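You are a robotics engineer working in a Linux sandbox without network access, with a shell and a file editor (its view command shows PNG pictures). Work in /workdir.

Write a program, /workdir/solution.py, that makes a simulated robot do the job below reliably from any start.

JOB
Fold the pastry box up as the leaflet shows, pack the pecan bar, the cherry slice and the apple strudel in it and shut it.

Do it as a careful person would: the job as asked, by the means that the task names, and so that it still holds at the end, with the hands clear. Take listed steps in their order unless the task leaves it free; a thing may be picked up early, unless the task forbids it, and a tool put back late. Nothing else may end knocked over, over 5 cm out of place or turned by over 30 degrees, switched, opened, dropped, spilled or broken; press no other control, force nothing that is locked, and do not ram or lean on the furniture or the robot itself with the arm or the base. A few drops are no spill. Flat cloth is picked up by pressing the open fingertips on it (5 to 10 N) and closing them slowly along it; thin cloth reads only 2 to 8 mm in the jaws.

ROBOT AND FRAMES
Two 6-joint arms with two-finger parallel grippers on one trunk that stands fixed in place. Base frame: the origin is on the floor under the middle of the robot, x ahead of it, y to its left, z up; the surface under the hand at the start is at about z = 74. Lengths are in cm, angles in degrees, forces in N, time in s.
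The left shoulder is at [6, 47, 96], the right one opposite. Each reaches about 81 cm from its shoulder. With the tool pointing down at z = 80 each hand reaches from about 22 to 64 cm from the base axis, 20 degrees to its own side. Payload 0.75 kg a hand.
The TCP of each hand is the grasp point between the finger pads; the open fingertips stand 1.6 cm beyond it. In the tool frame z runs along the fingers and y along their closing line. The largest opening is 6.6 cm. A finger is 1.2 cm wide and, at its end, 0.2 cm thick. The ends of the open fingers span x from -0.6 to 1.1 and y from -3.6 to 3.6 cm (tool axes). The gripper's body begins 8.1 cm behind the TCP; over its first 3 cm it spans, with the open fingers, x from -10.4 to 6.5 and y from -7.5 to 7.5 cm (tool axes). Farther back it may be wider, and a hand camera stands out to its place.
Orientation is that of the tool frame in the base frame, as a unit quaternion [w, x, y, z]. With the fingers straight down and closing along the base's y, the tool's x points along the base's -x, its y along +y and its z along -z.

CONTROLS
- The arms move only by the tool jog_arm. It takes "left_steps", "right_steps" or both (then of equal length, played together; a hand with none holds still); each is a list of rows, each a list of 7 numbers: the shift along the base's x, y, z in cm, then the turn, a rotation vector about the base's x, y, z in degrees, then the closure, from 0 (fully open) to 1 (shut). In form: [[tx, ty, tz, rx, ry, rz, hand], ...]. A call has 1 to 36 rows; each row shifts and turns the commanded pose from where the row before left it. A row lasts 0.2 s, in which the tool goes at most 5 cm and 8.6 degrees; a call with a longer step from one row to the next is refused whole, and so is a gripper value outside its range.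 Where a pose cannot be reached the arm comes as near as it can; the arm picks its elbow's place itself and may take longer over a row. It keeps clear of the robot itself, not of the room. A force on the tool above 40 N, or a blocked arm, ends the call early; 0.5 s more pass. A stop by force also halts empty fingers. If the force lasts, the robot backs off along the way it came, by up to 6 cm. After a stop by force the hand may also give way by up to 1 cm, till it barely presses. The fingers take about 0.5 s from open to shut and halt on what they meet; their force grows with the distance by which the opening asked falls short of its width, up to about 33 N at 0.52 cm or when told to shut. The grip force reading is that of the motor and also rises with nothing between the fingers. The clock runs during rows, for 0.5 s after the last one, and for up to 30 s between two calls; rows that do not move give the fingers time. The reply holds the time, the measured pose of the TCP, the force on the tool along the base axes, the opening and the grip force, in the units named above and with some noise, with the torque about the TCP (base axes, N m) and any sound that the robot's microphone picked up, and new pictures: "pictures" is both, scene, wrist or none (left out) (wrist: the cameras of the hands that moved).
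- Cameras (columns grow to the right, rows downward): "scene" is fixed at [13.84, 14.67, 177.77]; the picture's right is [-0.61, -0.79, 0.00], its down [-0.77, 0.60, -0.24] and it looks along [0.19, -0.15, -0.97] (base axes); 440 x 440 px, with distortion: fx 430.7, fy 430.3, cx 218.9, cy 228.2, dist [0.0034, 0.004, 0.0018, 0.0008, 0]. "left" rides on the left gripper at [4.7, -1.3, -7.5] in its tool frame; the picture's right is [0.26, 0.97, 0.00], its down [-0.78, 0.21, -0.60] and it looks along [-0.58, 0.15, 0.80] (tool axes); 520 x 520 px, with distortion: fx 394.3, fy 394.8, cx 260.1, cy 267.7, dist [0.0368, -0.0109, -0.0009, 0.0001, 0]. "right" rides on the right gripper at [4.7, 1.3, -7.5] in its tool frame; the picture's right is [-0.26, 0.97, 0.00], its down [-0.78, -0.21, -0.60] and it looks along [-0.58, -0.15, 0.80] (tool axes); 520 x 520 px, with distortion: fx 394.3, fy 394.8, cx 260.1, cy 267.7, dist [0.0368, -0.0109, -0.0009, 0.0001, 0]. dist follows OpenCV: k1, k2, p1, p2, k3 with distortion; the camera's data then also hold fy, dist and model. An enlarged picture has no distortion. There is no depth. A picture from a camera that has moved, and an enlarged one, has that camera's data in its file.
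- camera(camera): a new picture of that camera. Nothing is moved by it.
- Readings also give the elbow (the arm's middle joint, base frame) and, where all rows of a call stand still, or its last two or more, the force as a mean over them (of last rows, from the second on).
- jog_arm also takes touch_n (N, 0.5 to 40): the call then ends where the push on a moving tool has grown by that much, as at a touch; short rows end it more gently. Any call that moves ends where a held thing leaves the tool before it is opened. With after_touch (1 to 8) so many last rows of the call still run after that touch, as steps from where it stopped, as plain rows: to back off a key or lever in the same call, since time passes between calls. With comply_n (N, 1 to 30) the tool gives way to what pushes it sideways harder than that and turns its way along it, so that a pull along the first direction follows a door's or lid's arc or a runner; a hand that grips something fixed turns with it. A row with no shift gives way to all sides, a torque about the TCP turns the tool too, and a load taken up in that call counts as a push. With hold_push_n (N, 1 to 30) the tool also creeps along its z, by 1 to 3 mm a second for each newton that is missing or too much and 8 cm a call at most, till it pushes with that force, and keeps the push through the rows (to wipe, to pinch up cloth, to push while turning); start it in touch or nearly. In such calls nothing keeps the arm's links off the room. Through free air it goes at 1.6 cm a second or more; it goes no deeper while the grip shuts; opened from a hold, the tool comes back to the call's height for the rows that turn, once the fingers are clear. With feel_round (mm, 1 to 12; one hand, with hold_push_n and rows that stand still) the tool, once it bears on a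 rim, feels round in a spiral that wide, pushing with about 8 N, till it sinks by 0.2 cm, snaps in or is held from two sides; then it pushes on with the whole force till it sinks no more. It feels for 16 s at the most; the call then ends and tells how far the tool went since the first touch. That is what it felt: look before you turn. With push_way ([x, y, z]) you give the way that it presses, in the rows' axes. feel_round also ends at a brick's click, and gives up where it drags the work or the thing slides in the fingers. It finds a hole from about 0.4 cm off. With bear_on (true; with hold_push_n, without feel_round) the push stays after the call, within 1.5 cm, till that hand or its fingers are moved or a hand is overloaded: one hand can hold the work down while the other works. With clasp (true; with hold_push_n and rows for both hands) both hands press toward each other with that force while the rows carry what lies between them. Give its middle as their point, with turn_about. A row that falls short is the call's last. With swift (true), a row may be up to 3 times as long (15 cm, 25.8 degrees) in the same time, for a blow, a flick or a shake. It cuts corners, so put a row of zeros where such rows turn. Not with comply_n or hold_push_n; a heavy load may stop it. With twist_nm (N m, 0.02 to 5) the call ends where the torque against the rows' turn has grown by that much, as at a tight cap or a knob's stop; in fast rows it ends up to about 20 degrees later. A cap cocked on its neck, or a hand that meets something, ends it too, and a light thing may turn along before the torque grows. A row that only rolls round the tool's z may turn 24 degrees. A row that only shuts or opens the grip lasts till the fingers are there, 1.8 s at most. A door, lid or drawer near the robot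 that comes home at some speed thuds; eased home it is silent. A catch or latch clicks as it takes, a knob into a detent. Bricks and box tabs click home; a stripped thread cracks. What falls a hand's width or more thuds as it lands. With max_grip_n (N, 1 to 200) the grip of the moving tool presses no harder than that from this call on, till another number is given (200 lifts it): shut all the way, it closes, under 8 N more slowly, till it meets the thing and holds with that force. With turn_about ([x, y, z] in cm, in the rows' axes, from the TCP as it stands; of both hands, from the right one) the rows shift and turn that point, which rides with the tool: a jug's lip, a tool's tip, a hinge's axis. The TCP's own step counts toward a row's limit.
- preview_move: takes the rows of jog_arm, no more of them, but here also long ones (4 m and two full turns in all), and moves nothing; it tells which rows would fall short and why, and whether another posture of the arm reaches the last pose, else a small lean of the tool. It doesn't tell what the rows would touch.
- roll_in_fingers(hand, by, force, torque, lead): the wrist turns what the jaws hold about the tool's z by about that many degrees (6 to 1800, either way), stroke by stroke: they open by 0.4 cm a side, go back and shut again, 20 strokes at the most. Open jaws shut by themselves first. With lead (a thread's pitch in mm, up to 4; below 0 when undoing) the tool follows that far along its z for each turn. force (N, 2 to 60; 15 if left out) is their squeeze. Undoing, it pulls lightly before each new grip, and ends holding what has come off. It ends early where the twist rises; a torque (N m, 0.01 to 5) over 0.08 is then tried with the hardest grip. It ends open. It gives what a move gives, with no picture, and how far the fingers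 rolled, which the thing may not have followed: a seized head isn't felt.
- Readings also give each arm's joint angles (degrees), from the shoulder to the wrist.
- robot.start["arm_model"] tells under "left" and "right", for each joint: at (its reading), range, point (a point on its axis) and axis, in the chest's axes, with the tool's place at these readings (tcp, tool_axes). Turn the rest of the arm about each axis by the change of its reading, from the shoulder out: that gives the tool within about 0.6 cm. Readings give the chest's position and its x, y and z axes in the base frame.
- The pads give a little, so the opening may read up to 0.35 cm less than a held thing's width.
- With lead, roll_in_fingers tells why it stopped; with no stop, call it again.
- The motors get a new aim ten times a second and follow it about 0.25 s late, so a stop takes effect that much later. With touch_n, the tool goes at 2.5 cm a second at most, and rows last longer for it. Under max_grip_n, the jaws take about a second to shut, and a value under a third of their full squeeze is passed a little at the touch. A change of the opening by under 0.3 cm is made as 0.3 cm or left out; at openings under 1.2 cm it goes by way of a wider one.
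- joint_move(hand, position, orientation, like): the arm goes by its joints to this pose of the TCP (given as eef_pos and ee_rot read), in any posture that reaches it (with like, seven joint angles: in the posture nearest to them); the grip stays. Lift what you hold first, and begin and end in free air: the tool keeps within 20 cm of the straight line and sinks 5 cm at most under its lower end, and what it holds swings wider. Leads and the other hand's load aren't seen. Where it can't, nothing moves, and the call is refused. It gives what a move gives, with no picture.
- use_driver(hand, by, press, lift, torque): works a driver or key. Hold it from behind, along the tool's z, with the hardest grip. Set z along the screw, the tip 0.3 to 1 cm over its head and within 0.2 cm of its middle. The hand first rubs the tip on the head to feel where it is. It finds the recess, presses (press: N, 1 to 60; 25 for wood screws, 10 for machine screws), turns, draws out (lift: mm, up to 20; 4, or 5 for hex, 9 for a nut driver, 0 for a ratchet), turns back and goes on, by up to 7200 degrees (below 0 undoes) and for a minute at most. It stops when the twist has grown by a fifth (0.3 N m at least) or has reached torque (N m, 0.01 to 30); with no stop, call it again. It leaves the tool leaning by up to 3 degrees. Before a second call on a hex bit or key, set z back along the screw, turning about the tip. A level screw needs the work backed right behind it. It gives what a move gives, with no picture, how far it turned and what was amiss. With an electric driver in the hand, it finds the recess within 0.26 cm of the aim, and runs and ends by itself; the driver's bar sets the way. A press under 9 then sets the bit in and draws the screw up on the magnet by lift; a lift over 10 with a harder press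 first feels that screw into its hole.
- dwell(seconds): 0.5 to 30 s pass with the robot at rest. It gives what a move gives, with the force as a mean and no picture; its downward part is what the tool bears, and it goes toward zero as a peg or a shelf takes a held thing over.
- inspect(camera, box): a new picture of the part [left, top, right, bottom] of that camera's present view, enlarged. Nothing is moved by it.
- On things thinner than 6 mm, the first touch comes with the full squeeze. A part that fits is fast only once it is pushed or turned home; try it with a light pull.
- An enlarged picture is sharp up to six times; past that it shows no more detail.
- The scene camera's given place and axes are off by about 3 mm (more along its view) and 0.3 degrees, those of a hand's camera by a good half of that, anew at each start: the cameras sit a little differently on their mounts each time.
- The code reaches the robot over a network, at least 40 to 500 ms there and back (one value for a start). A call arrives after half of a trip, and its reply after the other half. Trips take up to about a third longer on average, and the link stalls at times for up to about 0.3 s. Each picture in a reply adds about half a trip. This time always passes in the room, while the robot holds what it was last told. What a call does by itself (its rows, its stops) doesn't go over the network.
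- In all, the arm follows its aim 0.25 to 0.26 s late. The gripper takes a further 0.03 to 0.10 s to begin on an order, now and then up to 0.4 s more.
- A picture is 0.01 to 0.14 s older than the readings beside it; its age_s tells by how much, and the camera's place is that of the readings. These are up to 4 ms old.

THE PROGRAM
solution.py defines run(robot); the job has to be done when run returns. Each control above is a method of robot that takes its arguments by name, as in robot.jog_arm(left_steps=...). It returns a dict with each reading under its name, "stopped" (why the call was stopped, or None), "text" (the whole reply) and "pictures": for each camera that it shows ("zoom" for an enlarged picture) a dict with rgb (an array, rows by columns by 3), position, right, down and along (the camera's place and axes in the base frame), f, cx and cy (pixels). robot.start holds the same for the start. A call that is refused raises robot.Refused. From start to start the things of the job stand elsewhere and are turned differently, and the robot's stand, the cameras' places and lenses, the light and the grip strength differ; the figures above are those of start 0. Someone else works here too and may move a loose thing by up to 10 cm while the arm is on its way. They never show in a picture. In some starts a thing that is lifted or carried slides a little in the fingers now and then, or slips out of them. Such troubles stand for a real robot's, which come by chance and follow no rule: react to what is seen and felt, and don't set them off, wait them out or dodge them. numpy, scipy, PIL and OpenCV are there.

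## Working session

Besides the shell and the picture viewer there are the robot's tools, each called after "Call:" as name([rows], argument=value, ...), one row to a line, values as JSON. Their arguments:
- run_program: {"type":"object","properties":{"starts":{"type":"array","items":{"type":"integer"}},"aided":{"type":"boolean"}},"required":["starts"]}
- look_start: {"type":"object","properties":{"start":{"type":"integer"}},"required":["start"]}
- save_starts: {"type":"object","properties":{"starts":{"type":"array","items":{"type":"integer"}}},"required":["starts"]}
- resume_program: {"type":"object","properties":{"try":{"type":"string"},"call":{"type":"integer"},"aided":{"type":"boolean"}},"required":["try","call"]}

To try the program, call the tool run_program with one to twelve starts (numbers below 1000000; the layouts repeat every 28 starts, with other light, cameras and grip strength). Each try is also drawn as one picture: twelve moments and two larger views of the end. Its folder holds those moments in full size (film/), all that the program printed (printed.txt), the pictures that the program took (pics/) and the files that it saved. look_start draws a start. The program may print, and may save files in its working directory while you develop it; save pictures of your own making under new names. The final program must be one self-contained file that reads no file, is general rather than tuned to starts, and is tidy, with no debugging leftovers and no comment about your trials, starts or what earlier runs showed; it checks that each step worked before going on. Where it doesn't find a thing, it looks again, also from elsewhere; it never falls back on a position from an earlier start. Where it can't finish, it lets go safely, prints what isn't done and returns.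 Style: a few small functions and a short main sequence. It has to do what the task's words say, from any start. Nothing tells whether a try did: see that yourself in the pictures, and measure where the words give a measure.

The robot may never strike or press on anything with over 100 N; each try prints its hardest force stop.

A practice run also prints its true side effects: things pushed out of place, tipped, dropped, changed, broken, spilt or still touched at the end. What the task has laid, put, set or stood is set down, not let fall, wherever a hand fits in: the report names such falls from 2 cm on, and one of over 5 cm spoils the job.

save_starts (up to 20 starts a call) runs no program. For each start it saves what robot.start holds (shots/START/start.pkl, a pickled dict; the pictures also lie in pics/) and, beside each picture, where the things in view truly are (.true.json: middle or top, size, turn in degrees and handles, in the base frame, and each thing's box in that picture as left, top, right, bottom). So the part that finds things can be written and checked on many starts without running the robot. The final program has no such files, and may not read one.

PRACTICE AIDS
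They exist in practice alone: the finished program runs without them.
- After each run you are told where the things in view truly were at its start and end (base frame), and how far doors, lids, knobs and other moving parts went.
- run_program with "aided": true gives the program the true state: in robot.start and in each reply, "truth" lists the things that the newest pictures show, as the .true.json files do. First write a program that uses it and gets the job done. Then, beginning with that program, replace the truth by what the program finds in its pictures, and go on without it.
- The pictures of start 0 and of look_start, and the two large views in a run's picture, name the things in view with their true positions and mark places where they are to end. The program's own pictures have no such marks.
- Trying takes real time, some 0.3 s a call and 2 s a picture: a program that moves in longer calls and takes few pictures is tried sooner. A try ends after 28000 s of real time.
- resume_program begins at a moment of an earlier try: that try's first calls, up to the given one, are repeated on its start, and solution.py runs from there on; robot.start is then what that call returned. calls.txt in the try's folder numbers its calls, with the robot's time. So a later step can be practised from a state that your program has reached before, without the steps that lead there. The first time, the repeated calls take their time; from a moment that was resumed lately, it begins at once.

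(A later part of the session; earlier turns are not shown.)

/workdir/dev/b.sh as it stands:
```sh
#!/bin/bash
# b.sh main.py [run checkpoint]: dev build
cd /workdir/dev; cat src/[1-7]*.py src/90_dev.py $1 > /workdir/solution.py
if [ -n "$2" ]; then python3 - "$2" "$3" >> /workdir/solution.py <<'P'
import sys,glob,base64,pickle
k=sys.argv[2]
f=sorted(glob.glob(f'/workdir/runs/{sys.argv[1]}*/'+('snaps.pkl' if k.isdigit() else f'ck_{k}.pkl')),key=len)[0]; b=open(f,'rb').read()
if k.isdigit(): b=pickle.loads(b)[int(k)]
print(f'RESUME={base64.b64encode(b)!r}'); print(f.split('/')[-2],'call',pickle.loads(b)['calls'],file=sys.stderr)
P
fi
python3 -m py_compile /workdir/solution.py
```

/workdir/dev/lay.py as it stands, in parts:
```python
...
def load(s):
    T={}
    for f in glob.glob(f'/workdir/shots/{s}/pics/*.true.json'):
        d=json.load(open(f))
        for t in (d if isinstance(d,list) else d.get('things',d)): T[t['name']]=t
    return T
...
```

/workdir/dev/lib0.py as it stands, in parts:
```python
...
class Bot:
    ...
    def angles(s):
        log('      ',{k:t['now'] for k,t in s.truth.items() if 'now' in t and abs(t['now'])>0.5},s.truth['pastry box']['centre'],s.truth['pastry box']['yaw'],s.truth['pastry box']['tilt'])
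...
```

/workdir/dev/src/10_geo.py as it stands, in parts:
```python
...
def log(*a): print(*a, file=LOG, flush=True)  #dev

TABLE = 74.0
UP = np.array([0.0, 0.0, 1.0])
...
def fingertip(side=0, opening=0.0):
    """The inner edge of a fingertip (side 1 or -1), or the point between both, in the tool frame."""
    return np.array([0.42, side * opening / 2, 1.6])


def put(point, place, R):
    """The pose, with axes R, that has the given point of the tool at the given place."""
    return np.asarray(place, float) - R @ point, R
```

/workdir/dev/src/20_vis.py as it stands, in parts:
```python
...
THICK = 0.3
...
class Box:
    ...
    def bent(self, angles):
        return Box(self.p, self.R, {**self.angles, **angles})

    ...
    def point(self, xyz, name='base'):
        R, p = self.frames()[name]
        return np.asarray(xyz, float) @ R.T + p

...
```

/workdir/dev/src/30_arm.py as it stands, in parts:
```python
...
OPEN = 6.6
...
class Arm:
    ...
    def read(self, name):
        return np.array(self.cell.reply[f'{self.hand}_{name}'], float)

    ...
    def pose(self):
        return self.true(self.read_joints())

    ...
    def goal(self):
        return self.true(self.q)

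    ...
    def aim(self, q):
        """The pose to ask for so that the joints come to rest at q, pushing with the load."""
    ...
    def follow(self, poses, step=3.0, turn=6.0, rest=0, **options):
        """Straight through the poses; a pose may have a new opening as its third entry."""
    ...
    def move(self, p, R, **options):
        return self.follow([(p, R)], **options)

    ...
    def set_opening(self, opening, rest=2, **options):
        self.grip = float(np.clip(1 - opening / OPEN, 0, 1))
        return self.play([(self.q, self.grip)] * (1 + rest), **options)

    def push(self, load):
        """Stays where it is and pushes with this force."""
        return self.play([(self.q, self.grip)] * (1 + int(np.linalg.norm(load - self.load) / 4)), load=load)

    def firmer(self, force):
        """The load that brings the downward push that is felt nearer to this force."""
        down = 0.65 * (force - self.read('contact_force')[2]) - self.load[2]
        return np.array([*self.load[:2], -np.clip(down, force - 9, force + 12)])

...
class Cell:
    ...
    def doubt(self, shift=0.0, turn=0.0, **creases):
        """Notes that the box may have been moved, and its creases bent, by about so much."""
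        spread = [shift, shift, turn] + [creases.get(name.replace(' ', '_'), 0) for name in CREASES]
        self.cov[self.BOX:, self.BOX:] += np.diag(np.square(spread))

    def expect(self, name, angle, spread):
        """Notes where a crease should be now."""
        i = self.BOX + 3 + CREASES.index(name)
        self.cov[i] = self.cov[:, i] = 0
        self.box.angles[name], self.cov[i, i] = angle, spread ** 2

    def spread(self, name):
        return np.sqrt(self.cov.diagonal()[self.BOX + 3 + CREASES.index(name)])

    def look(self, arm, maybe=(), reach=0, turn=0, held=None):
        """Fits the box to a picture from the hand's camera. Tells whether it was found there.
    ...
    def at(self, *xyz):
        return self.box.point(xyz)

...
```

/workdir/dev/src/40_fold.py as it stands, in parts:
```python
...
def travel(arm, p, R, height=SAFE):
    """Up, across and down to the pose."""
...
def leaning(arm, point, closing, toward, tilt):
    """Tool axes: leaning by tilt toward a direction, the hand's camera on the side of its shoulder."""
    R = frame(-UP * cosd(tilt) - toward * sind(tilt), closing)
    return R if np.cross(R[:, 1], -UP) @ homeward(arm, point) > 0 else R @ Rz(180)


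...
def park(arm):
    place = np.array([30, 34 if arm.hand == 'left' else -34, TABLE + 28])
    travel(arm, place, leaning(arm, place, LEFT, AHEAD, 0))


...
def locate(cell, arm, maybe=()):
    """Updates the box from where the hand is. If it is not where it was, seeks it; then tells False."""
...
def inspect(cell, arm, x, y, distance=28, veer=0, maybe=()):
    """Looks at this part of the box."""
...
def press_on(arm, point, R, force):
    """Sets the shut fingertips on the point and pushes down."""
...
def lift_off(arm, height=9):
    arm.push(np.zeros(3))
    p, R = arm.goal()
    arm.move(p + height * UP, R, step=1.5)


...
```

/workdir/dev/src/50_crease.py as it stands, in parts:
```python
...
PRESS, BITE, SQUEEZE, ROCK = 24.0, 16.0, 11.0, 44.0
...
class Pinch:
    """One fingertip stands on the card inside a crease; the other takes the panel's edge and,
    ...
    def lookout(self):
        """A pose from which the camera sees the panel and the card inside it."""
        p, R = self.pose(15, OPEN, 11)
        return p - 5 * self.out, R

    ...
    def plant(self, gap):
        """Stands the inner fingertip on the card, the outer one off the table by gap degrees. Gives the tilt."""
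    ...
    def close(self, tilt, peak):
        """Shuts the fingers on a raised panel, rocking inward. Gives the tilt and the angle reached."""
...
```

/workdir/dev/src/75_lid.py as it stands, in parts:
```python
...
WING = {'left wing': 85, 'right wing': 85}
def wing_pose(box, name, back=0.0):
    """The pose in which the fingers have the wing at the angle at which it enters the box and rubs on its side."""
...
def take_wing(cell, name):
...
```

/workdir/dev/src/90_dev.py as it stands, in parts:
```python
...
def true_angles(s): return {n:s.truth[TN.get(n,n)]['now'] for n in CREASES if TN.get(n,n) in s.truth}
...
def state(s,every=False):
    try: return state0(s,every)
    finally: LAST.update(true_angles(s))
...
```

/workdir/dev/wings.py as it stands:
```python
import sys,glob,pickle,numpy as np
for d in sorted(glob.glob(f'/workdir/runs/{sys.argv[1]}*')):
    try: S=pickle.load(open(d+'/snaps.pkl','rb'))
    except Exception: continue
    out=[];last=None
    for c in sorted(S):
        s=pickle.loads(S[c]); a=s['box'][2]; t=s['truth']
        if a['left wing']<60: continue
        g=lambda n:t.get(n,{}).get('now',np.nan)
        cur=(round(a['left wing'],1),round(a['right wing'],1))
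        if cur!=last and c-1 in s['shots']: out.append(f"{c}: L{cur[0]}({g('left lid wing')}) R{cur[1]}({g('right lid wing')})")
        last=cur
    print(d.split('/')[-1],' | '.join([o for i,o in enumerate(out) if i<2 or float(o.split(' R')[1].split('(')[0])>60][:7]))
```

```bash
cd /workdir/dev; python3 wings.py 08 | cut -c1-330; cat > m1.py <<'E'
def main(cell):
    cell.verbose=1
    arm=cell.left
    inspect(cell, cell.right, 0, 0); park(cell.right); inspect(cell, arm, 0, 22, 34)
    press_on(cell.right, cell.at(0,-8.5,5.0), leaning(cell.right, cell.at(0,-8.5,5.0), cell.box.R[:,1], -cell.box.R[:,1], 45), 8)
    name='left wing'
    for low in (60,40,25):
        WING[name]=85
        take_wing(cell,name)
        for a in list(np.linspace(85,low,5))+list(np.linspace(low,100,5)):
            WING[name]=a; arm.move(*wing_pose(cell.box,name),turn=3)
        arm.set_opening(4,4); lift_off(arm,6)
        log('RESULT',low,state(cell,True))
E
./b.sh m1.py 083_start2 pack_pastries
```

```text
080_start12 
081_start19 
081_start2 
081_start3 
081_start4 
081_start7 
082_start2 
083_start1 689: L86.7(85.8) R-0.0(0.1) | 691: L86.5(85.8) R-0.0(0.1)
083_start10 618: L82.6(82.6) R-0.0(0.1) | 620: L82.3(82.6) R-0.0(0.1) | 722: L89.9(89.5) R83.7(84.5) | 788: L89.9(89.5) R83.6(84.5) | 840: L89.9(89.5) R83.5(84.5) | 858: L89.9(89.5) R83.6(84.5)
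083_start12 622: L86.9(86.7) R-0.0(0.1) | 650: L86.9(86.5) R19.5(17.9) | 702: L86.8(86.5) R86.4(86.1) | 706: L86.8(86.5) R86.2(86.1) | 731: L86.9(86.5) R86.1(86.1) | 753: L86.9(86.5) R86.0(86.1)
083_start19 652: L85.8(84.9) R-0.0(0.1) | 679: L85.8(84.7) R15.8(15.8) | 735: L85.3(84.7) R84.1(83.7) | 739: L85.3(84.7) R84.0(83.7) | 768: L85.3(84.7) R83.8(83.7) | 801: L85.3(84.7) R83.7(83.7) | 842: L85.3(84.7) R83.6(83.7)
083_start2 645: L88.6(88.7) R-0.0(0.1) | 647: L88.7(88.7) R-0.0(0.1) | 726: L89.2(88.6) R86.2(86.4) | 745: L89.2(88.6) R86.1(86.4) | 777: L89.2(88.6) R86.2(86.4) | 786: L89.2(88.6) R86.1(86.4) | 875: L87.4(87.6) R88.1(86.4)
083_start3 618: L85.3(85.7) R0.0(0.1) | 643: L85.4(85.6) R24.0(20.4) | 699: L85.7(85.5) R85.7(86.9) | 703: L85.7(85.5) R85.8(86.9) | 727: L85.7(85.5) R85.9(86.9)
083_start4 
083_start7 
084_start2 829: L89.1(88.6) R86.1(86.3) | 893: L87.3(87.6) R88.0(86.4) | 895: L87.4(87.6) R87.8(86.4)083_start2 call 823
```

Call:
resume_program(try="083_start2", call=823, aided=true)

```text
start 2: the program ran to its end; ended at 1609 s after 20 calls; force stops 0; side effects: bake box roll is still touched; bake box left dust is still touched; picture: runs/085_start2/film.png
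truly, at the start (base frame, cm): pastry box middle [39.3, 11.8, 74.1], turned -11.0 degrees; pecan bar middle [43.8, -25.0, 75.6], turned 165.0 degrees; pastry box inside top [39.3, 11.9, 74.3], turned -11.0 degrees; cherry slice middle [36.6, -23.2, 75.5], turned 165.0 degrees; apple strudel middle [29.5, -21.4, 75.8], turned 163.0 degrees; baking tray middle [36.6, -23.2, 74.5], turned 166.0 degrees; pastry box left front ear middle [26.7, 2.6, 74.1], turned to -0.0 degrees (shut 90.0, open 0.0); pastry box left side middle [28.8, 13.8, 74.1], turned to 0.0 degrees (shut 90.0, open 0.0); pastry box front wall middle [37.2, 0.8, 74.1], turned to -0.0 degrees (shut 90.0, open 0.0); pastry box wall top middle [36.7, -1.7, 74.1], turned to -0.0 degrees (shut 90.0, open 0.0); pastry box inner wall middle [36.2, -4.2, 74.1], turned to -0.0 degrees (shut 90.0, open 0.0); pastry box left back ear middle [31.0, 24.7, 74.1], turned to 0.0 degrees (shut 90.0, open 0.0); pastry box right front ear middle [47.6, -1.5, 74.1], turned to -0.0 degrees (shut 90.0, open 0.0); pastry box back wall middle [41.4, 22.7, 74.1], turned to -0.0 degrees (shut 90.0, open 0.0); pastry box right side middle [49.8, 9.7, 74.1], turned to 0.0 degrees (shut 90.0, open 0.0); pastry box right back ear middle [51.9, 20.7, 74.1], turned to 0.0 degrees (shut 90.0, open 0.0)
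truly, at the end (base frame, cm): pastry box middle [42.0, 2.5, 74.1], turned 2.0 degrees; pecan bar middle [46.4, 3.1, 75.5], turned 1.0 degrees; pastry box inside top [42.0, 2.6, 74.3], turned 2.0 degrees; cherry slice middle [41.8, 3.3, 75.3], turned 2.0 degrees; apple strudel middle [37.3, 2.3, 75.7], turned -179.0 degrees; pastry box left lid wing middle [33.2, 24.3, 75.9], turned to 85.8 degrees (shut 90.0, open 0.0); pastry box wall top middle [42.2, -6.1, 78.7], turned to 83.9 degrees (shut 90.0, open 0.0); pastry box front wall middle [42.3, -6.4, 76.4], turned to 90.3 degrees (shut 90.0, open 0.0); pastry box inner wall middle [42.2, -5.7, 76.5], turned to 95.1 degrees (shut 90.0, open 0.0); pastry box lid middle [41.3, 24.3, 74.1], turned to 0.0 degrees (shut 90.0, open 0.0); pastry box lid flap middle [41.1, 32.5, 76.0], turned to 93.5 degrees (shut 90.0, open 0.0); pastry box right side middle [50.4, 2.7, 76.4], turned to 88.9 degrees (shut 90.0, open 0.0); pastry box back wall middle [41.6, 13.6, 74.1], turned to -0.0 degrees (shut 90.0, open 0.0); pastry box right lid wing middle [49.4, 24.8, 75.9], turned to 86.3 degrees (shut 90.0, open 0.0); baking tray middle [36.6, -23.2, 74.5], turned 166.0 degrees; pastry box right back ear middle [47.6, 11.1, 76.4], turned to 93.3 degrees (shut 90.0, open 0.0)
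truly, parts that move: pastry box left front ear turns from 90 (shut) to 0 (open) degrees: -0 at the start, -0 to 89.6 on the way, 89.6 at the end; pastry box left side turns from 90 (shut) to 0 (open) degrees: 0 at the start, 0 to 88.9 on the way, 88.9 at the end; pastry box front wall turns from 90 (shut) to 0 (open) degrees: -0 at the start, -0 to 90.4 on the way, 90.3 at the end; pastry box wall top turns from 90 (shut) to 0 (open) degrees: -0 at the start, -0 to 84 on the way, 83.9 at the end; pastry box inner wall turns from 90 (shut) to 0 (open) degrees: -0 at the start, -0 to 95.1 on the way, 95.1 at the end; pastry box left back ear turns from 90 (shut) to 0 (open) degrees: 0 at the start, 0 to 93.8 on the way, 93.8 at the end; pastry box right front ear turns from 90 (shut) to 0 (open) degrees: -0 at the start, -0 to -0 on the way, -0 at the end; pastry box back wall turns from 90 (shut) to 0 (open) degrees: -0 at the start, -0 to -0 on the way, -0 at the end
```

```bash
cd /workdir/runs; cut -c1-250 085_start2/log.txt | tail -22
```

```text
840l -8.0,22.3,1.9 e0.1,-0.1,0.1 F6,-2,-7 w3.60/0   
841l -8.0,22.4,1.8 e0.1,-0.0,-0.0 F-4,2,3 w3.60/0   
842l -8.0,22.4,1.8 e0.1,-0.0,-0.0 F-4,3,5 w0.23/9  LW=85.7 
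843l -8.0,22.4,1.8 e0.1,-0.0,0.2 F-7,5,12 w0.25/9   
Traceback (most recent call last):
  File "solution.py", line 1592, in run
    try: main(cell)
         ~~~~^^^^^^
  File "solution.py", line 1606, in main
    WING[name]=a; arm.move(*wing_pose(cell.box,name),turn=3)
                  ~~~~~~~~^^^^^^^^^^^^^^^^^^^^^^^^^^^^^^^^^^
  File "solution.py", line 611, in move
    return self.follow([(p, R)], **options)
           ~~~~~~~~~~~^^^^^^^^^^^^^^^^^^^^^
  File "solution.py", line 571, in follow
    return self.play(path + path[-1:] * rest, **options)
           ~~~~~~~~~^^^^^^^^^^^^^^^^^^^^^^^^^^^^^^^^^^^^
  File "solution.py", line 576, in play
    raise Trouble(f'the {self.hand} hand cannot reach')
<run_path>.Trouble: the left hand cannot reach

==== end call 843 t 1608.4 front=90.3 top=83.9 inner=95.1 flap=93.5 left=88.9 LFE=89.6 LBE=93.8 LW=85.7 right=88.9 RFE=89.6 RBE=93.3 RW=86.3 @42.0,2.5,2
```

```bash
cd /workdir/dev; cat > m1.py <<'E'
def main(cell):
    cell.verbose=1
    arm=cell.left
    inspect(cell, cell.right, 0, 0); park(cell.right); inspect(cell, arm, 0, 22, 34)
    pt=cell.at(3,5,2.6)
    press_on(cell.right, cell.at(-8.4,-3,4.6), leaning(cell.right, cell.at(-8.4,-3,4.6), cell.box.R[:,0], -cell.box.R[:,1], 35), 12)
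    name='left wing'
    for low in (60,40,20):
        WING[name]=85
        take_wing(cell,name)
        R=arm.goal()[1]
        arm.set_opening(0.8,2)
        for a in list(np.linspace(85,low,5))+list(np.linspace(low,100,5)):
            b=cell.box.bent({name:a}); arm.move(*put(fingertip(),b.point([-10.7,22.4,THICK/2],name)-0.3*UP,R),step=0.3)
        arm.set_opening(4,4); lift_off(arm,6)
        log('RESULT',low,state(cell,True))
    lift_off(cell.right)
E
./b.sh m1.py 083_start2 pack_pastries
```

```text
083_start2 call 823
```

Call:
resume_program(try="083_start2", call=823, aided=true)

```text
start 2: the program ran to its end; ended at 1696 s after 77 calls; force stops 0; side effects: none; picture: runs/086_start2/film.png
truly, at the start (base frame, cm): pastry box middle [39.3, 11.8, 74.1], turned -11.0 degrees; pecan bar middle [43.8, -25.0, 75.6], turned 165.0 degrees; pastry box inside top [39.3, 11.9, 74.3], turned -11.0 degrees; cherry slice middle [36.6, -23.2, 75.5], turned 165.0 degrees; apple strudel middle [29.5, -21.4, 75.8], turned 163.0 degrees; baking tray middle [36.6, -23.2, 74.5], turned 166.0 degrees; pastry box left front ear middle [26.7, 2.6, 74.1], turned to -0.0 degrees (shut 90.0, open 0.0); pastry box left side middle [28.8, 13.8, 74.1], turned to 0.0 degrees (shut 90.0, open 0.0); pastry box front wall middle [37.2, 0.8, 74.1], turned to -0.0 degrees (shut 90.0, open 0.0); pastry box wall top middle [36.7, -1.7, 74.1], turned to -0.0 degrees (shut 90.0, open 0.0); pastry box inner wall middle [36.2, -4.2, 74.1], turned to -0.0 degrees (shut 90.0, open 0.0); pastry box left back ear middle [31.0, 24.7, 74.1], turned to 0.0 degrees (shut 90.0, open 0.0); pastry box right front ear middle [47.6, -1.5, 74.1], turned to -0.0 degrees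 (shut 90.0, open 0.0); pastry box back wall middle [41.4, 22.7, 74.1], turned to -0.0 degrees (shut 90.0, open 0.0); pastry box right side middle [49.8, 9.7, 74.1], turned to 0.0 degrees (shut 90.0, open 0.0); pastry box right back ear middle [51.9, 20.7, 74.1], turned to 0.0 degrees (shut 90.0, open 0.0)
truly, at the end (base frame, cm): pastry box middle [41.9, 2.6, 74.1], turned 2.0 degrees; pecan bar middle [46.2, 3.3, 75.5], turned 2.0 degrees; pastry box inside top [41.9, 2.8, 74.3], turned 2.0 degrees; cherry slice middle [41.7, 3.5, 75.3], turned 3.0 degrees; apple strudel middle [37.2, 2.4, 75.7], turned -179.0 degrees; pastry box left lid wing middle [33.0, 24.4, 75.9], turned to 88.7 degrees (shut 90.0, open 0.0); pastry box lid middle [41.0, 24.4, 74.1], turned to -0.0 degrees (shut 90.0, open 0.0); pastry box left side middle [33.4, 2.3, 76.4], turned to 88.8 degrees (shut 90.0, open 0.0); pastry box lid flap middle [40.6, 32.7, 76.0], turned to 93.5 degrees (shut 90.0, open 0.0); pastry box wall top middle [42.2, -6.0, 78.7], turned to 83.9 degrees (shut 90.0, open 0.0); pastry box inner wall middle [42.2, -5.6, 76.5], turned to 95.1 degrees (shut 90.0, open 0.0); pastry box left back ear middle [35.6, 10.8, 76.4], turned to 93.8 degrees (shut 90.0, open 0.0); pastry box back wall middle [41.4, 13.8, 74.1], turned to 0.0 degrees (shut 90.0, open 0.0); pastry box right lid wing middle [49.0, 25.1, 75.9], turned to 86.3 degrees (shut 90.0, open 0.0); pastry box right back ear middle [47.4, 11.3, 76.4], turned to 93.3 degrees (shut 90.0, open 0.0); pastry box right side middle [50.3, 3.0, 76.4], turned to 88.8 degrees (shut 90.0, open 0.0)
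truly, parts that move: pastry box left front ear turns from 90 (shut) to 0 (open) degrees: -0 at the start, -0 to 89.6 on the way, 89.6 at the end; pastry box left side turns from 90 (shut) to 0 (open) degrees: 0 at the start, 0 to 88.8 on the way, 88.8 at the end; pastry box front wall turns from 90 (shut) to 0 (open) degrees: -0 at the start, -0 to 89.4 on the way, 89.4 at the end; pastry box wall top turns from 90 (shut) to 0 (open) degrees: -0 at the start, -0 to 84 on the way, 83.9 at the end; pastry box inner wall turns from 90 (shut) to 0 (open) degrees: -0 at the start, -0 to 95.1 on the way, 95.1 at the end; pastry box left back ear turns from 90 (shut) to 0 (open) degrees: 0 at the start, 0 to 93.8 on the way, 93.8 at the end; pastry box right front ear turns from 90 (shut) to 0 (open) degrees: -0 at the start, -0 to -0 on the way, -0 at the end; pastry box back wall turns from 90 (shut) to 0 (open) degrees: -0 at the start, -0 to 0.5 on the way, 0 at the end
```

```bash
cd /workdir/runs; cut -c1-250 086_start2/log.txt | grep -E "LW|RESULT|Trouble|end"
```

```text
824r -4.4,-6.3,18.2 e0.1,-0.3,-0.1 F-10,-12,-2 w6.60/0  front=89.4 top=84.0 inner=95.1 flap=93.5 left=88.8 LFE=89.6 LBE=93.8 LW=88.6 right=88.8 RFE=89.6 RBE=93.3 RW=86.3 @41.9,2.4,2 
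842l -7.9,22.4,1.7 e0.2,0.0,-0.1 F-1,1,3 w0.23/8  LW=85.6 
846l -8.5,22.6,2.5 e0.3,0.2,0.1 F5,-1,-7 w0.90/0  LW=79.3 
847l -8.7,22.6,2.5 e0.4,0.2,0.2 F6,-1,-3 w0.90/0  LW=74.2 
848l -9.0,22.6,2.3 e0.3,0.2,0.1 F4,-1,-3 w0.91/1  LW=66.1 
849l -9.0,22.6,2.4 e0.3,0.2,0.1 F2,-1,-1 w0.91/1  LW=65.5 
850l -8.7,22.4,2.5 e0.2,0.0,0.1 F0,-0,-4 w0.88/0  LW=70.3 
851l -8.4,22.6,2.6 e0.0,0.1,0.0 F-0,0,-5 w0.88/0  LW=74.1 
852l -7.9,22.4,2.6 e0.1,0.0,0.1 F-5,1,3 w0.88/0  LW=81.9 
853l -7.6,22.4,2.4 e-0.1,0.0,-0.1 F-5,2,4 w0.91/1  LW=86.9 
RESULT 60 front=89.4 top=83.9 inner=95.1 flap=93.5 left=88.8 LFE=89.6 LBE=93.8 LW=86.9 right=88.8 RFE=89.6 RBE=93.3 RW=86.3 @42.0,2.4,1
863l -7.8,22.2,2.1 e0.3,-0.2,0.3 F3,0,-0 w0.25/8  LW=85.2 
865l -8.2,22.3,2.6 e0.0,-0.1,0.0 F5,-1,-6 w0.90/1  LW=84.1 
866l -8.6,22.4,2.6 e0.1,-0.0,0.2 F5,-2,-7 w0.91/0  LW=74.3 
867l -8.9,22.3,2.6 e0.4,-0.1,0.3 F4,-0,-2 w0.91/0  LW=66.9 
868l -9.3,22.4,2.2 e0.4,-0.0,0.2 F1,1,9 w0.95/5  LW=54.8 
869l -9.3,22.4,2.1 e0.7,-0.0,0.5 F3,3,13 w1.00/7  LW=52.2 
870l -9.4,22.4,2.1 e0.7,-0.0,0.4 F4,2,14 w1.01/8  LW=51.7 
871l -9.1,22.3,2.3 e0.4,-0.1,0.2 F-0,-0,-4 w0.88/3  LW=58.1 
872l -8.5,22.2,2.8 e0.4,-0.2,0.4 F-0,0,-1 w0.82/0  LW=82.8 stopped in row 3 (left hand): the held thing left the tool; the commanded pose is now the  stopped in row 3 (left hand): the held thing left the tool; the commanded pose is now the measured o
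875l -7.8,22.3,2.3 e-0.3,-0.1,-0.2 F-5,3,4 w0.85/1  LW=88.0 
RESULT 40 front=89.4 top=83.9 inner=95.1 flap=93.5 left=88.8 LFE=89.6 LBE=93.8 LW=88.1 right=88.8 RFE=89.6 RBE=93.3 RW=86.3 @41.9,2.5,2
883l -8.0,22.5,1.7 e0.0,0.1,-0.1 F-3,2,3 w0.25/8  LW=85.6 
886l -8.7,22.5,2.5 e0.3,0.1,0.1 F5,-1,-5 w0.90/0  LW=78.9 
887l -9.1,22.5,2.1 e0.5,0.1,0.1 F-1,-0,-0 w1.18/3  LW=66.5 
888l -9.3,22.5,1.9 e0.8,0.1,0.4 F4,0,9 w0.85/4  LW=63.6 
889l -9.3,22.4,1.6 e1.1,0.0,0.8 F5,1,18 w0.94/8  LW=61.0 
891l -9.6,22.4,1.8 e0.4,0.0,0.2 F-0,1,-2 w0.72/0  LW=70.3 @41.7,2.9,4 stopped in row 4 (left hand): the held thing left the tool; the commanded pose is now the  stopped in row 4 (left hand): the held thing left the tool; the commanded pose is now the
893l -9.4,22.4,2.2 e-0.1,-0.0,-0.1 F-1,1,-6 w0.72/1  LW=76.0 
894l -8.8,22.3,2.5 e-0.3,-0.1,-0.1 F-2,0,-7 w0.73/1  LW=88.6 
895l -7.8,22.3,2.3 e-0.4,-0.1,-0.2 F-7,2,4 w0.74/0  LW=95.6 @41.9,2.6,2 
896l -7.6,22.4,2.4 e-0.1,0.0,-0.2 F-3,1,2 w4.04/0  LW=88.7 
RESULT 20 front=89.4 top=83.9 inner=95.1 flap=93.5 left=88.8 LFE=89.6 LBE=93.8 LW=88.7 right=88.8 RFE=89.6 RBE=93.3 RW=86.3 @41.9,2.6,2
==== end call 900 t 1696.0 front=89.4 top=83.9 inner=95.1 flap=93.5 left=88.8 LFE=89.6 LBE=93.8 LW=88.7 right=88.8 RFE=89.6 RBE=93.3 RW=86.3 @41.9,2.6,2
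```

```bash
cd /workdir/dev; python3 - <<'E'
import pickle,glob,numpy as np
for d in sorted(glob.glob('/workdir/runs/083*')):
    R=pickle.load(open(d+'/replies.pkl','rb'))
    out=[]
    for n in ('left lid wing','right lid wing','lid flap','left side','right side'):
        v=[(c,t['now']) for c in sorted(R) for t in R[c].get('truth') or [] if t['name']=='pastry box '+n]
        if not v: continue
        a=np.array([x[1] for x in v]); i=a.argmax()
        if a[i]>100: out.append(f"{n[:7]} {a[i]:.1f}->{a[min(i+6,len(a)-1)]:.1f}")
    print(d[-10:],' | '.join(out))
E
awk '/==== fold_front/,/==== crease_lid/' ../runs/083_start2/log.txt | sed -n '/expect flap/,$p' | cut -c1-150 | tail -62
```

```text
083_start1 left li 154.2->85.8 | lid fla 160.0->92.4 | left si 133.1->75.0 | right s 136.0->77.1
83_start10 left li 157.0->89.6 | right l 150.7->84.5 | lid fla 163.3->93.1 | left si 129.2->71.0 | right s 128.9->72.2
83_start12 left li 152.6->86.7 | right l 150.6->86.1 | lid fla 160.5->92.9 | left si 132.8->73.2 | right s 135.1->77.6
83_start19 left li 151.6->84.9 | right l 148.1->83.7 | lid fla 161.1->92.6 | left si 140.9->81.1 | right s 135.6->76.7
083_start2 left li 154.4->88.7 | right l 152.1->86.4 | lid fla 162.6->93.6 | left si 128.3->69.9 | right s 131.4->74.3
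083_start3 left li 151.6->85.7 | right l 155.1->86.9 | lid fla 164.2->94.5 | left si 134.1->75.7 | right s 134.9->73.8
083_start4 left si 134.8->76.0 | right s 129.7->73.3
083_start7 left si 126.4->118.0
668l -1.2,24.9,21.2 e-0.1,-0.1,-0.3 F2,-1,-4 w6.55/0   
669   look49 q=0.69 177 [95, 175, 176, 176] step [ 0.   0.   1.  -0.8 -0.1 -0. ] err [ 0.4  0.1 -0.1] top=90±1(84) inner=90±1(95) RW=15±6(15)
670l 3.5,23.1,12.0 e-0.2,0.1,-0.2 F7,-5,-1 w6.55/0   
671   look50 q=0.61 188 [188, 186, 187, 186] step [-0.1 -0.  -0.2 -0.  -0.   0. ] err [ 0.3  0.1 -0.3] top=90±1(84) inner=90±1(95) RW=16±4(15)
672l 8.6,22.9,1.0 e-0.2,-0.1,-0.1 F2,-1,3 w6.55/0   
673l 8.8,22.9,1.0 e-0.1,-0.1,-0.1 F-1,0,-4 w6.55/0   
674l 8.9,23.0,1.1 e0.0,-0.0,-0.0 F6,-4,-6 w6.55/0   
675l 9.0,23.0,0.5 e0.1,0.0,0.1 F-4,3,3 w6.55/0   
676l 9.0,23.0,0.3 e0.1,0.0,-0.1 F-1,0,22 w6.53/0   
677l 9.0,23.0,0.2 e0.1,0.0,-0.1 F-3,2,21 w6.50/0   
678l 9.0,23.1,0.2 e0.1,0.1,-0.1 F-2,0,21 w6.49/0   
679l 9.0,23.1,0.2 e0.1,0.1,-0.1 F-2,1,21 w6.49/0   
680l 9.0,23.0,0.1 e0.1,0.0,-0.1 F-2,2,21 w6.50/0   
681l 8.9,23.0,0.1 e0.1,0.0,-0.1 F-6,4,21 w6.54/0   
682l 8.9,23.0,0.1 e0.0,0.1,-0.1 F13,-4,22 w6.46/0   
683l 8.5,23.0,0.1 e-0.1,0.1,-0.1 F13,-5,16 w5.72/10  RW=15.6 
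684l 8.3,23.1,0.4 e-0.0,0.1,-0.1 F16,-6,19 w5.62/9  RW=25.9 
685l 8.2,23.1,0.7 e-0.0,0.1,-0.1 F13,-4,24 w5.49/9  RW=35.7 
686l 8.1,23.0,1.0 e-0.1,0.0,-0.1 F12,-3,23 w5.29/10  RW=45.7 
687l 7.9,23.0,1.2 e-0.1,0.0,-0.0 F12,-6,22 w5.06/10  RW=55.8 
688l 7.6,23.0,1.4 e-0.1,-0.0,-0.0 F14,-5,19 w4.80/9  RW=65.5 
689l 7.3,23.0,1.6 e-0.2,0.0,-0.0 F11,-2,17 w4.45/9  RW=75.9 
690l 6.8,23.0,1.6 e-0.4,0.0,-0.1 F7,-2,28 w3.93/0  RW=89.5 
691l 7.8,23.0,2.4 e-0.3,0.0,-0.0 F-2,2,7 w6.53/0  RW=44.0 
692l 8.6,23.1,0.7 e-0.3,0.1,-0.1 F-8,4,10 w6.60/0   
693l 9.1,23.0,0.7 e-0.1,0.1,0.0 F-4,2,2 w6.60/0   
694l 9.2,23.0,6.6 e-0.0,0.0,-0.2 F-1,-1,-5 w6.60/0   
   expect right wing 42
695l 9.1,23.1,12.3 e-0.1,0.2,-0.1 F0,-0,-4 w6.60/0   
696l -0.8,25.3,21.3 e0.1,0.2,-0.2 F3,-0,-5 w6.60/0   
697   look51 q=0.70 216 [179, 179, 179, 179] step [ 0.1  0.   0.4  0.   0.  -0. ] err [0.3 0.1 0.2] top=90±1(84) inner=90±1(95) RW=43±3(44)
698l 3.3,23.2,12.3 e0.1,0.2,0.1 F5,-3,1 w6.60/0   
699   look52 q=0.64 232 [232, 229, 230, 229] step [-0.  -0.1 -0.2 -0.1 -0.  -0. ] err [0.2 0.  0.1] top=89±1(84) inner=90±1(95) RW=43±2(44)
700l 8.4,23.1,1.4 e-0.0,0.1,0.3 F1,-1,4 w6.60/0   
701l 8.5,23.0,1.0 e0.1,0.0,-0.1 F-4,4,3 w6.60/0   
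702l 8.4,23.1,1.0 e-0.0,0.1,-0.1 F8,-4,-4 w6.60/0   
703l 8.3,23.1,0.3 e-0.1,0.1,-0.0 F1,-1,3 w6.60/0   
704l 8.3,23.1,0.2 e-0.1,0.1,-0.1 F1,-0,27 w6.55/0   
705l 8.3,23.1,0.2 e-0.1,0.1,-0.1 F6,1,32 w6.54/0   
706l 7.9,23.1,0.2 e-0.4,0.1,-0.1 F6,1,24 w5.85/0 a1 ask5.9 goal3.0  
707l 7.6,23.1,0.2 e-0.4,0.1,-0.1 F2,2,14 w5.13/0 a1 ask5.1 goal3.0 RW=51.0 
708l 7.3,23.1,0.3 e-0.3,0.1,-0.1 F11,-4,18 w4.60/0 a1 ask4.4 goal3.0 RW=60.8 
709l 6.9,23.0,0.2 e-0.4,0.0,-0.1 F8,-1,25 w3.83/2 a1 ask3.9 goal3.0 RW=72.8 
710l 6.6,23.1,0.2 e-0.3,0.1,-0.1 F9,-1,25 w3.19/2 a1 ask3.1 goal3.0 RW=83.2 
711l 6.6,23.0,0.2 e-0.0,0.1,-0.1 F10,-3,21 w3.12/8 a1 ask2.9 goal3.0 RW=84.7 
712l 6.5,23.0,0.4 e-0.1,0.1,-0.0 F13,-4,22 w2.96/7 a8 ask2.8 goal2.9 RW=97.8 
713l 6.4,23.0,0.6 e-0.1,0.0,-0.0 F10,-3,25 w2.83/5 a15 ask2.6 goal2.7 RW=106.8 
714l 6.2,23.0,0.7 e-0.1,0.0,-0.0 F10,-4,23 w2.55/4 a22 ask2.4 goal2.5 RW=120.0 
715l 6.0,23.0,0.8 e-0.2,0.0,-0.0 F11,-4,19 w2.24/0 a29 ask2.2 goal2.3 RW=130.6 
716l 5.6,23.0,0.8 e-0.3,-0.1,-0.1 F4,0,30 w1.83/0 a36 ask1.8 goal1.9 RW=141.5 
717l 5.3,22.9,0.8 e-0.4,-0.1,-0.0 F6,-0,29 w1.36/0 a43 ask1.4 goal1.5 RW=152.1 
718l 5.3,22.9,0.8 e-0.2,-0.1,0.1 F5,-1,29 w1.36/0 a44 ask1.4 goal1.5  
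719l 7.1,22.9,2.5 e-0.4,-0.1,-0.0 F-3,1,9 w6.53/0  RW=86.4 
720l 8.1,22.9,0.7 e-0.3,-0.1,-0.1 F-8,5,14 w6.60/0   
721l 8.4,23.0,0.7 e-0.3,-0.1,-0.1 F-5,4,5 w6.60/0   
722l 8.6,23.2,6.4 e-0.1,0.1,-0.3 F1,-0,-5 w6.60/0   
   expect right wing 86
723l 8.8,23.1,12.1 e0.1,0.1,-0.3 F1,-1,-5 w6.60/0   
724l -1.3,25.4,21.2 e0.1,0.1,-0.2 F2,-0,-5 w6.60/0   
725   look53 q=0.67 213 [183, 210, 210, 199] step [ 0.  -0.   0.   0.1  0.1  0. ] err [0.2 0.1 0.1] top=89±1(84) inner=90±1(95)
726l -11.4,31.7,26.4 e-0.0,-0.0,0.0 F6,-5,2 w6.60/0   
==== crease_lid call 726 t=1377.8 front=89.4 top=84.0 inner=95.1 flap=93.5 left=88.8 LFE=89.6 LBE=93.8 LW=88.6 right=88.8 RFE=89.6 RBE=93.3 RW=86.4 @4
```

```bash
cd /workdir/dev; cat > m1.py <<'E'
def main(cell):
    cell.verbose=1
    arm=cell.left
    inspect(cell, cell.right, 0, 0); park(cell.right); inspect(cell, arm, 0, 22, 34)
    for name in WING:
        pinch=Pinch(cell,arm,name,23,3.7)
        travel(arm,*pinch.lookout(),height=TABLE+11); locate(cell,arm); pinch.aim()
        tilt=pinch.plant(0.35)
        tilt,_=pinch.close(tilt,138)
        shut=arm.read('opening')
        for i in range(4):
            log('PEAK',name,round(shut,2),true_angles(cell)[name])
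            if i in (0,3):
                cell.doubt(0.3,1); cell.expect(name,140,7); cell.look(arm); log('SEEN',round(cell.box.angles[name],1),round(cell.spread(name),1),true_angles(cell)[name])
            arm.grip=1-arm.read('opening')/OPEN
            arm.follow([(*pinch.pose(tilt,5.6),5.6)],step=0.3,rest=1,load=arm.firmer(PRESS))
            cell.doubt(0.3,1); cell.expect(name,83,6); cell.look(arm); log('REST',round(cell.box.angles[name],1),round(cell.spread(name),1),true_angles(cell)[name])
            if i==3: break
            shut-=0.2*(i>0)
            arm.follow([(*pinch.pose(tilt,shut),shut)],step=0.25,rest=2,load=arm.firmer(PRESS))
        arm.move(*pinch.pose(8,5.6),turn=5,rest=1,load=-8*UP)
        arm.push(np.zeros(3)); arm.move(*pinch.pose(8,5.6,6)); arm.set_opening(OPEN)
E
./b.sh m1.py 083_start2 pack_pastries
```

```text
083_start2 call 823
```

Call:
resume_program(try="083_start2", call=823, aided=true)

```text
start 2: the program ran to its end; ended at 1605 s after 25 calls; force stops 0; side effects: bake box lid is still touched; bake box left dust is still touched; picture: runs/087_start2/film.png
truly, at the start (base frame, cm): pastry box middle [39.3, 11.8, 74.1], turned -11.0 degrees; pecan bar middle [43.8, -25.0, 75.6], turned 165.0 degrees; pastry box inside top [39.3, 11.9, 74.3], turned -11.0 degrees; cherry slice middle [36.6, -23.2, 75.5], turned 165.0 degrees; apple strudel middle [29.5, -21.4, 75.8], turned 163.0 degrees; baking tray middle [36.6, -23.2, 74.5], turned 166.0 degrees; pastry box left front ear middle [26.7, 2.6, 74.1], turned to -0.0 degrees (shut 90.0, open 0.0); pastry box left side middle [28.8, 13.8, 74.1], turned to 0.0 degrees (shut 90.0, open 0.0); pastry box front wall middle [37.2, 0.8, 74.1], turned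 to -0.0 degrees (shut 90.0, open 0.0); pastry box wall top middle [36.7, -1.7, 74.1], turned to -0.0 degrees (shut 90.0, open 0.0); pastry box inner wall middle [36.2, -4.2, 74.1], turned to -0.0 degrees (shut 90.0, open 0.0); pastry box left back ear middle [31.0, 24.7, 74.1], turned to 0.0 degrees (shut 90.0, open 0.0); pastry box right front ear middle [47.6, -1.5, 74.1], turned to -0.0 degrees (shut 90.0, open 0.0); pastry box back wall middle [41.4, 22.7, 74.1], turned to -0.0 degrees (shut 90.0, open 0.0); pastry box right side middle [49.8, 9.7, 74.1], turned to 0.0 degrees (shut 90.0, open 0.0); pastry box right back ear middle [51.9, 20.7, 74.1], turned to 0.0 degrees (shut 90.0, open 0.0)
truly, at the end (base frame, cm): pastry box middle [41.8, 2.5, 74.2], turned 2.0 degrees; pecan bar middle [46.2, 3.1, 75.5], turned 2.0 degrees; pastry box left lid wing middle [34.4, 24.3, 75.2], turned to 142.4 degrees (shut 90.0, open 0.0); pastry box lid middle [41.0, 24.3, 74.1], turned to 0.0 degrees (shut 90.0, open 0.0); pastry box lid flap middle [40.7, 32.5, 76.0], turned to 93.5 degrees (shut 90.0, open 0.0); pastry box back wall middle [41.4, 13.6, 74.1], turned to -0.0 degrees (shut 90.0, open 0.0); pastry box right side middle [50.3, 2.8, 76.4], turned to 88.8 degrees (shut 90.0, open 0.0); baking tray middle [36.6, -23.2, 74.5], turned 166.0 degrees; pastry box inner wall middle [42.1, -5.8, 76.5], turned to 95.1 degrees (shut 90.0, open 0.0); pastry box wall top middle [42.2, -6.1, 78.7], turned to 83.9 degrees (shut 90.0, open 0.0); box leaflet middle [79.0, 9.5, 87.3], turned -92.0 degrees
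truly, parts that move: pastry box left front ear turns from 90 (shut) to 0 (open) degrees: -0 at the start, -0 to 89.6 on the way, 89.6 at the end; pastry box left side turns from 90 (shut) to 0 (open) degrees: 0 at the start, 0 to 88.8 on the way, 88.8 at the end; pastry box front wall turns from 90 (shut) to 0 (open) degrees: -0 at the start, -0 to 89.4 on the way, 89.4 at the end; pastry box wall top turns from 90 (shut) to 0 (open) degrees: -0 at the start, -0 to 84 on the way, 83.9 at the end; pastry box inner wall turns from 90 (shut) to 0 (open) degrees: -0 at the start, -0 to 95.1 on the way, 95.1 at the end; pastry box left back ear turns from 90 (shut) to 0 (open) degrees: 0 at the start, 0 to 93.8 on the way, 93.8 at the end; pastry box right front ear turns from 90 (shut) to 0 (open) degrees: -0 at the start, -0 to -0 on the way, -0 at the end; pastry box back wall turns from 90 (shut) to 0 (open) degrees: -0 at the start, -0 to -0 on the way, -0 at the end
```

```bash
cd /workdir/runs; cut -c1-170 087_start2/log.txt | grep -E -B1 "PEAK|SEEN|REST|Trouble|end" | grep -v '^--'
```

```text
  File "solution.py", line 1607, in main
    log('PEAK',name,round(shut,2),true_angles(cell)[name])

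==== end call 848 t 1605.1 front=89.4 top=84.0 inner=95.1 flap=93.5 left=88.8 LFE=89.6 LBE=93.8 LW=142.4 right=88.8 RFE=89.6 RBE=93.3 RW=86.3 @41.8,2.5,2
```

```bash
cd /workdir/dev; sed -i "s/shut=arm.read('opening')/shut=float(arm.read('opening'))/" m1.py; ./b.sh m1.py 083_start2 pack_pastries
```

```text
083_start2 call 823
```

Call:
resume_program(try="083_start2", call=823, aided=true)

```text
start 2: the program ran to its end; ended at 1701 s after 78 calls; force stops 0; side effects: none; picture: runs/088_start2/film.png
truly, at the start (base frame, cm): pastry box middle [39.3, 11.8, 74.1], turned -11.0 degrees; pecan bar middle [43.8, -25.0, 75.6], turned 165.0 degrees; pastry box inside top [39.3, 11.9, 74.3], turned -11.0 degrees; cherry slice middle [36.6, -23.2, 75.5], turned 165.0 degrees; apple strudel middle [29.5, -21.4, 75.8], turned 163.0 degrees; baking tray middle [36.6, -23.2, 74.5], turned 166.0 degrees; pastry box left front ear middle [26.7, 2.6, 74.1], turned to -0.0 degrees (shut 90.0, open 0.0); pastry box left side middle [28.8, 13.8, 74.1], turned to 0.0 degrees (shut 90.0, open 0.0); pastry box front wall middle [37.2, 0.8, 74.1], turned to -0.0 degrees (shut 90.0, open 0.0); pastry box wall top middle [36.7, -1.7, 74.1], turned to -0.0 degrees (shut 90.0, open 0.0); pastry box inner wall middle [36.2, -4.2, 74.1], turned to -0.0 degrees (shut 90.0, open 0.0); pastry box left back ear middle [31.0, 24.7, 74.1], turned to 0.0 degrees (shut 90.0, open 0.0); pastry box right front ear middle [47.6, -1.5, 74.1], turned to -0.0 degrees (shut 90.0, open 0.0); pastry box back wall middle [41.4, 22.7, 74.1], turned to -0.0 degrees (shut 90.0, open 0.0); pastry box right side middle [49.8, 9.7, 74.1], turned to 0.0 degrees (shut 90.0,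 open 0.0); pastry box right back ear middle [51.9, 20.7, 74.1], turned to 0.0 degrees (shut 90.0, open 0.0)
truly, at the end (base frame, cm): pastry box middle [41.6, 2.6, 74.1], turned 3.0 degrees; pecan bar middle [46.0, 3.3, 75.5], turned 2.0 degrees; pastry box inside top [41.6, 2.8, 74.3], turned 3.0 degrees; cherry slice middle [41.5, 3.4, 75.3], turned 3.0 degrees; apple strudel middle [36.9, 2.3, 75.7], turned -178.0 degrees; pastry box right lid wing middle [48.5, 25.1, 75.9], turned to 90.3 degrees (shut 90.0, open 0.0); pastry box lid middle [40.6, 24.4, 74.1], turned to -0.0 degrees (shut 90.0, open 0.0); pastry box lid flap middle [40.2, 32.7, 76.0], turned to 93.5 degrees (shut 90.0, open 0.0); pastry box right back ear middle [47.1, 11.3, 76.4], turned to 93.3 degrees (shut 90.0, open 0.0); pastry box back wall middle [41.1, 13.8, 74.1], turned to 0.0 degrees (shut 90.0, open 0.0); pastry box left lid wing middle [32.6, 24.3, 75.9], turned to 88.8 degrees (shut 90.0, open 0.0); pastry box left back ear middle [35.3, 10.7, 76.4], turned to 93.8 degrees (shut 90.0, open 0.0); pastry box right side middle [50.0, 3.0, 76.4], turned to 88.8 degrees (shut 90.0, open 0.0); pastry box left side middle [33.2, 2.2, 76.4], turned to 88.8 degrees (shut 90.0, open 0.0); baking tray middle [36.6, -23.2, 74.5], turned 166.0 degrees; box leaflet middle [79.0, 9.5, 87.3], turned -92.0 degrees
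truly, parts that move: pastry box left front ear turns from 90 (shut) to 0 (open) degrees: -0 at the start, -0 to 89.6 on the way, 89.6 at the end; pastry box left side turns from 90 (shut) to 0 (open) degrees: 0 at the start, 0 to 88.8 on the way, 88.8 at the end; pastry box front wall turns from 90 (shut) to 0 (open) degrees: -0 at the start, -0 to 89.4 on the way, 89.4 at the end; pastry box wall top turns from 90 (shut) to 0 (open) degrees: -0 at the start, -0 to 84 on the way, 83.9 at the end; pastry box inner wall turns from 90 (shut) to 0 (open) degrees: -0 at the start, -0 to 95.1 on the way, 95.1 at the end; pastry box left back ear turns from 90 (shut) to 0 (open) degrees: 0 at the start, 0 to 93.8 on the way, 93.8 at the end; pastry box right front ear turns from 90 (shut) to 0 (open) degrees: -0 at the start, -0 to 89.6 on the way, 89.6 at the end; pastry box back wall turns from 90 (shut) to 0 (open) degrees: -0 at the start, -0 to -0 on the way, 0 at the end
```

```bash
cd /workdir/runs; cut -c1-130 088_start2/log.txt | grep -E -B1 "PEAK|SEEN|REST|Trouble|end" | grep -v '^--'
```

```text
847l -5.4,23.0,1.0 e0.0,0.0,0.1 F-7,1,25 w1.99/0 a44 ask2.0 goal2.1 LW=142.6 
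PEAK left wing 1.99 142.6
848   look62 q=0.76 67 [24, 67, 67, 67] step [ 0.   0.   0.2 -0.  -0.  -0. ] err [ 0.1  0.1 -0. ] top=89±1(84) inner=90±1(95)
SEEN 142.4 0.9 142.6
850   look63 q=0.69 116 [89, 116, 116, 116] step [-0.   0.1 -0.  -0.   0.1 -0. ] err [ 0.1  0.1 -0. ] top=89±1(84) inner=90±1(95)
REST 88.4 1.2 88.7
851l -5.4,23.1,1.0 e0.1,0.1,-0.0 F-4,-1,27 w1.83/0  LW=145.6 
PEAK left wing 1.99 145.6
853   look64 q=0.70 119 [112, 118, 119, 119] step [ 0.   0.1  0.1 -0.  -0.  -0. ] err [0.2 0.1 0. ] top=89±1(84) inner=90±1(95)
REST 88.5 1.1 88.7
854l -5.4,23.2,0.9 e-0.0,0.2,-0.0 F-5,-0,29 w1.57/0  LW=150.4 RW=85.6 
PEAK left wing 1.79 150.4
856   look65 q=0.68 113 [111, 113, 113, 113] step [-0.   0.1  0.1 -0.1  0.1  0. ] err [0.2 0.  0.1] top=89±1(84) inner=90±1(95)
REST 88.5 1.2 88.7
857l -5.4,23.2,0.8 e-0.1,0.2,-0.0 F-6,-0,30 w1.40/0  LW=153.9 RW=84.8 
PEAK left wing 1.59 153.9
858   look66 q=0.66 35 [2, 30, 30, 35] step [-0.   0.   0.2 -0.2 -0.  -0. ] err [0.  0.  0.3] top=89±1(84) inner=90±1(95) LW=151±1
SEEN 150.6 0.6 154.0
860   look67 q=0.69 116 [76, 116, 116, 116] step [ 0.   0.1 -0.2  0.2  0.1 -0. ] err [0.1 0.1 0.1] top=89±1(84) inner=90±1(95)
REST 89.1 1.2 89.5
884l 5.2,22.9,1.0 e-0.3,-0.1,0.1 F6,-3,29 w1.89/0 a44 ask2.0 goal2.1  
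PEAK right wing 1.89 141.4
885   look69 q=0.68 54 [29, 54, 54, 54] step [ 0.   0.1  0.2 -0.3 -0.  -0. ] err [0.1 0.  0.2] top=89±1(84) inner=90±1(95)
SEEN 140.8 1.4 141.4
887   look70 q=0.59 103 [103, 102, 102, 103] step [ 0.   0.2  0.2  0.  -0.2 -0. ] err [ 0.2 -0.2 -0.6] top=89±1(84) inner=90±1(95)
REST 80.4 2.0 86.4
888l 5.5,23.2,1.0 e-0.2,-0.1,0.1 F9,-3,26 w1.86/0  RW=141.8 
PEAK right wing 1.89 141.8
890   look71 q=0.60 103 [102, 102, 103, 102] step [ 0.   0.2  0.2 -0.1 -0.  -0. ] err [ 0.3 -0.4 -0.4] top=89±1(84) inner=90±1(95)
REST 79.1 2.2 86.4
891l 5.3,23.2,0.9 e-0.3,-0.1,0.0 F7,0,28 w1.50/0  RW=150.1 
PEAK right wing 1.69 150.1
893   look72 q=0.58 100 [100, 99, 99, 100] step [ 0.   0.1 -0.1  0.   0.  -0. ] err [ 0.3 -0.3 -0.5] top=89±1(84) inner=90±1(95) R
REST 81.8 1.9 87.4
894l 5.2,23.2,0.8 e-0.3,-0.1,0.0 F6,-3,30 w1.30/0  LW=89.2 RW=155.0 
PEAK right wing 1.49 155.0
895   look73 q=0.67 30 [3, 29, 30, 26] step [ 0.1 -0.   0.1 -0.1  0.  -0. ] err [ 0.3 -0.3 -0.3] top=89±1(84) inner=90±1(95)
SEEN 154.2 0.8 155.0
897   look74 q=0.56 99 [99, 98, 99, 96] step [-0.   0.   0.2 -0.1 -0.  -0. ] err [ 0.4 -0.3 -0.1] top=89±1(84) inner=90±1(95) RW=8
REST 86.6 1.6 90.3
901l 8.0,23.2,6.9 e0.1,0.0,0.3 F0,-1,-6 w6.57/0   
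==== end call 901 t 1700.8 front=89.4 top=83.9 inner=95.1 flap=93.5 left=88.8 LFE=89.6 LBE=93.8 LW=88.8 right=88.8 RFE=89.6 RBE=93
```

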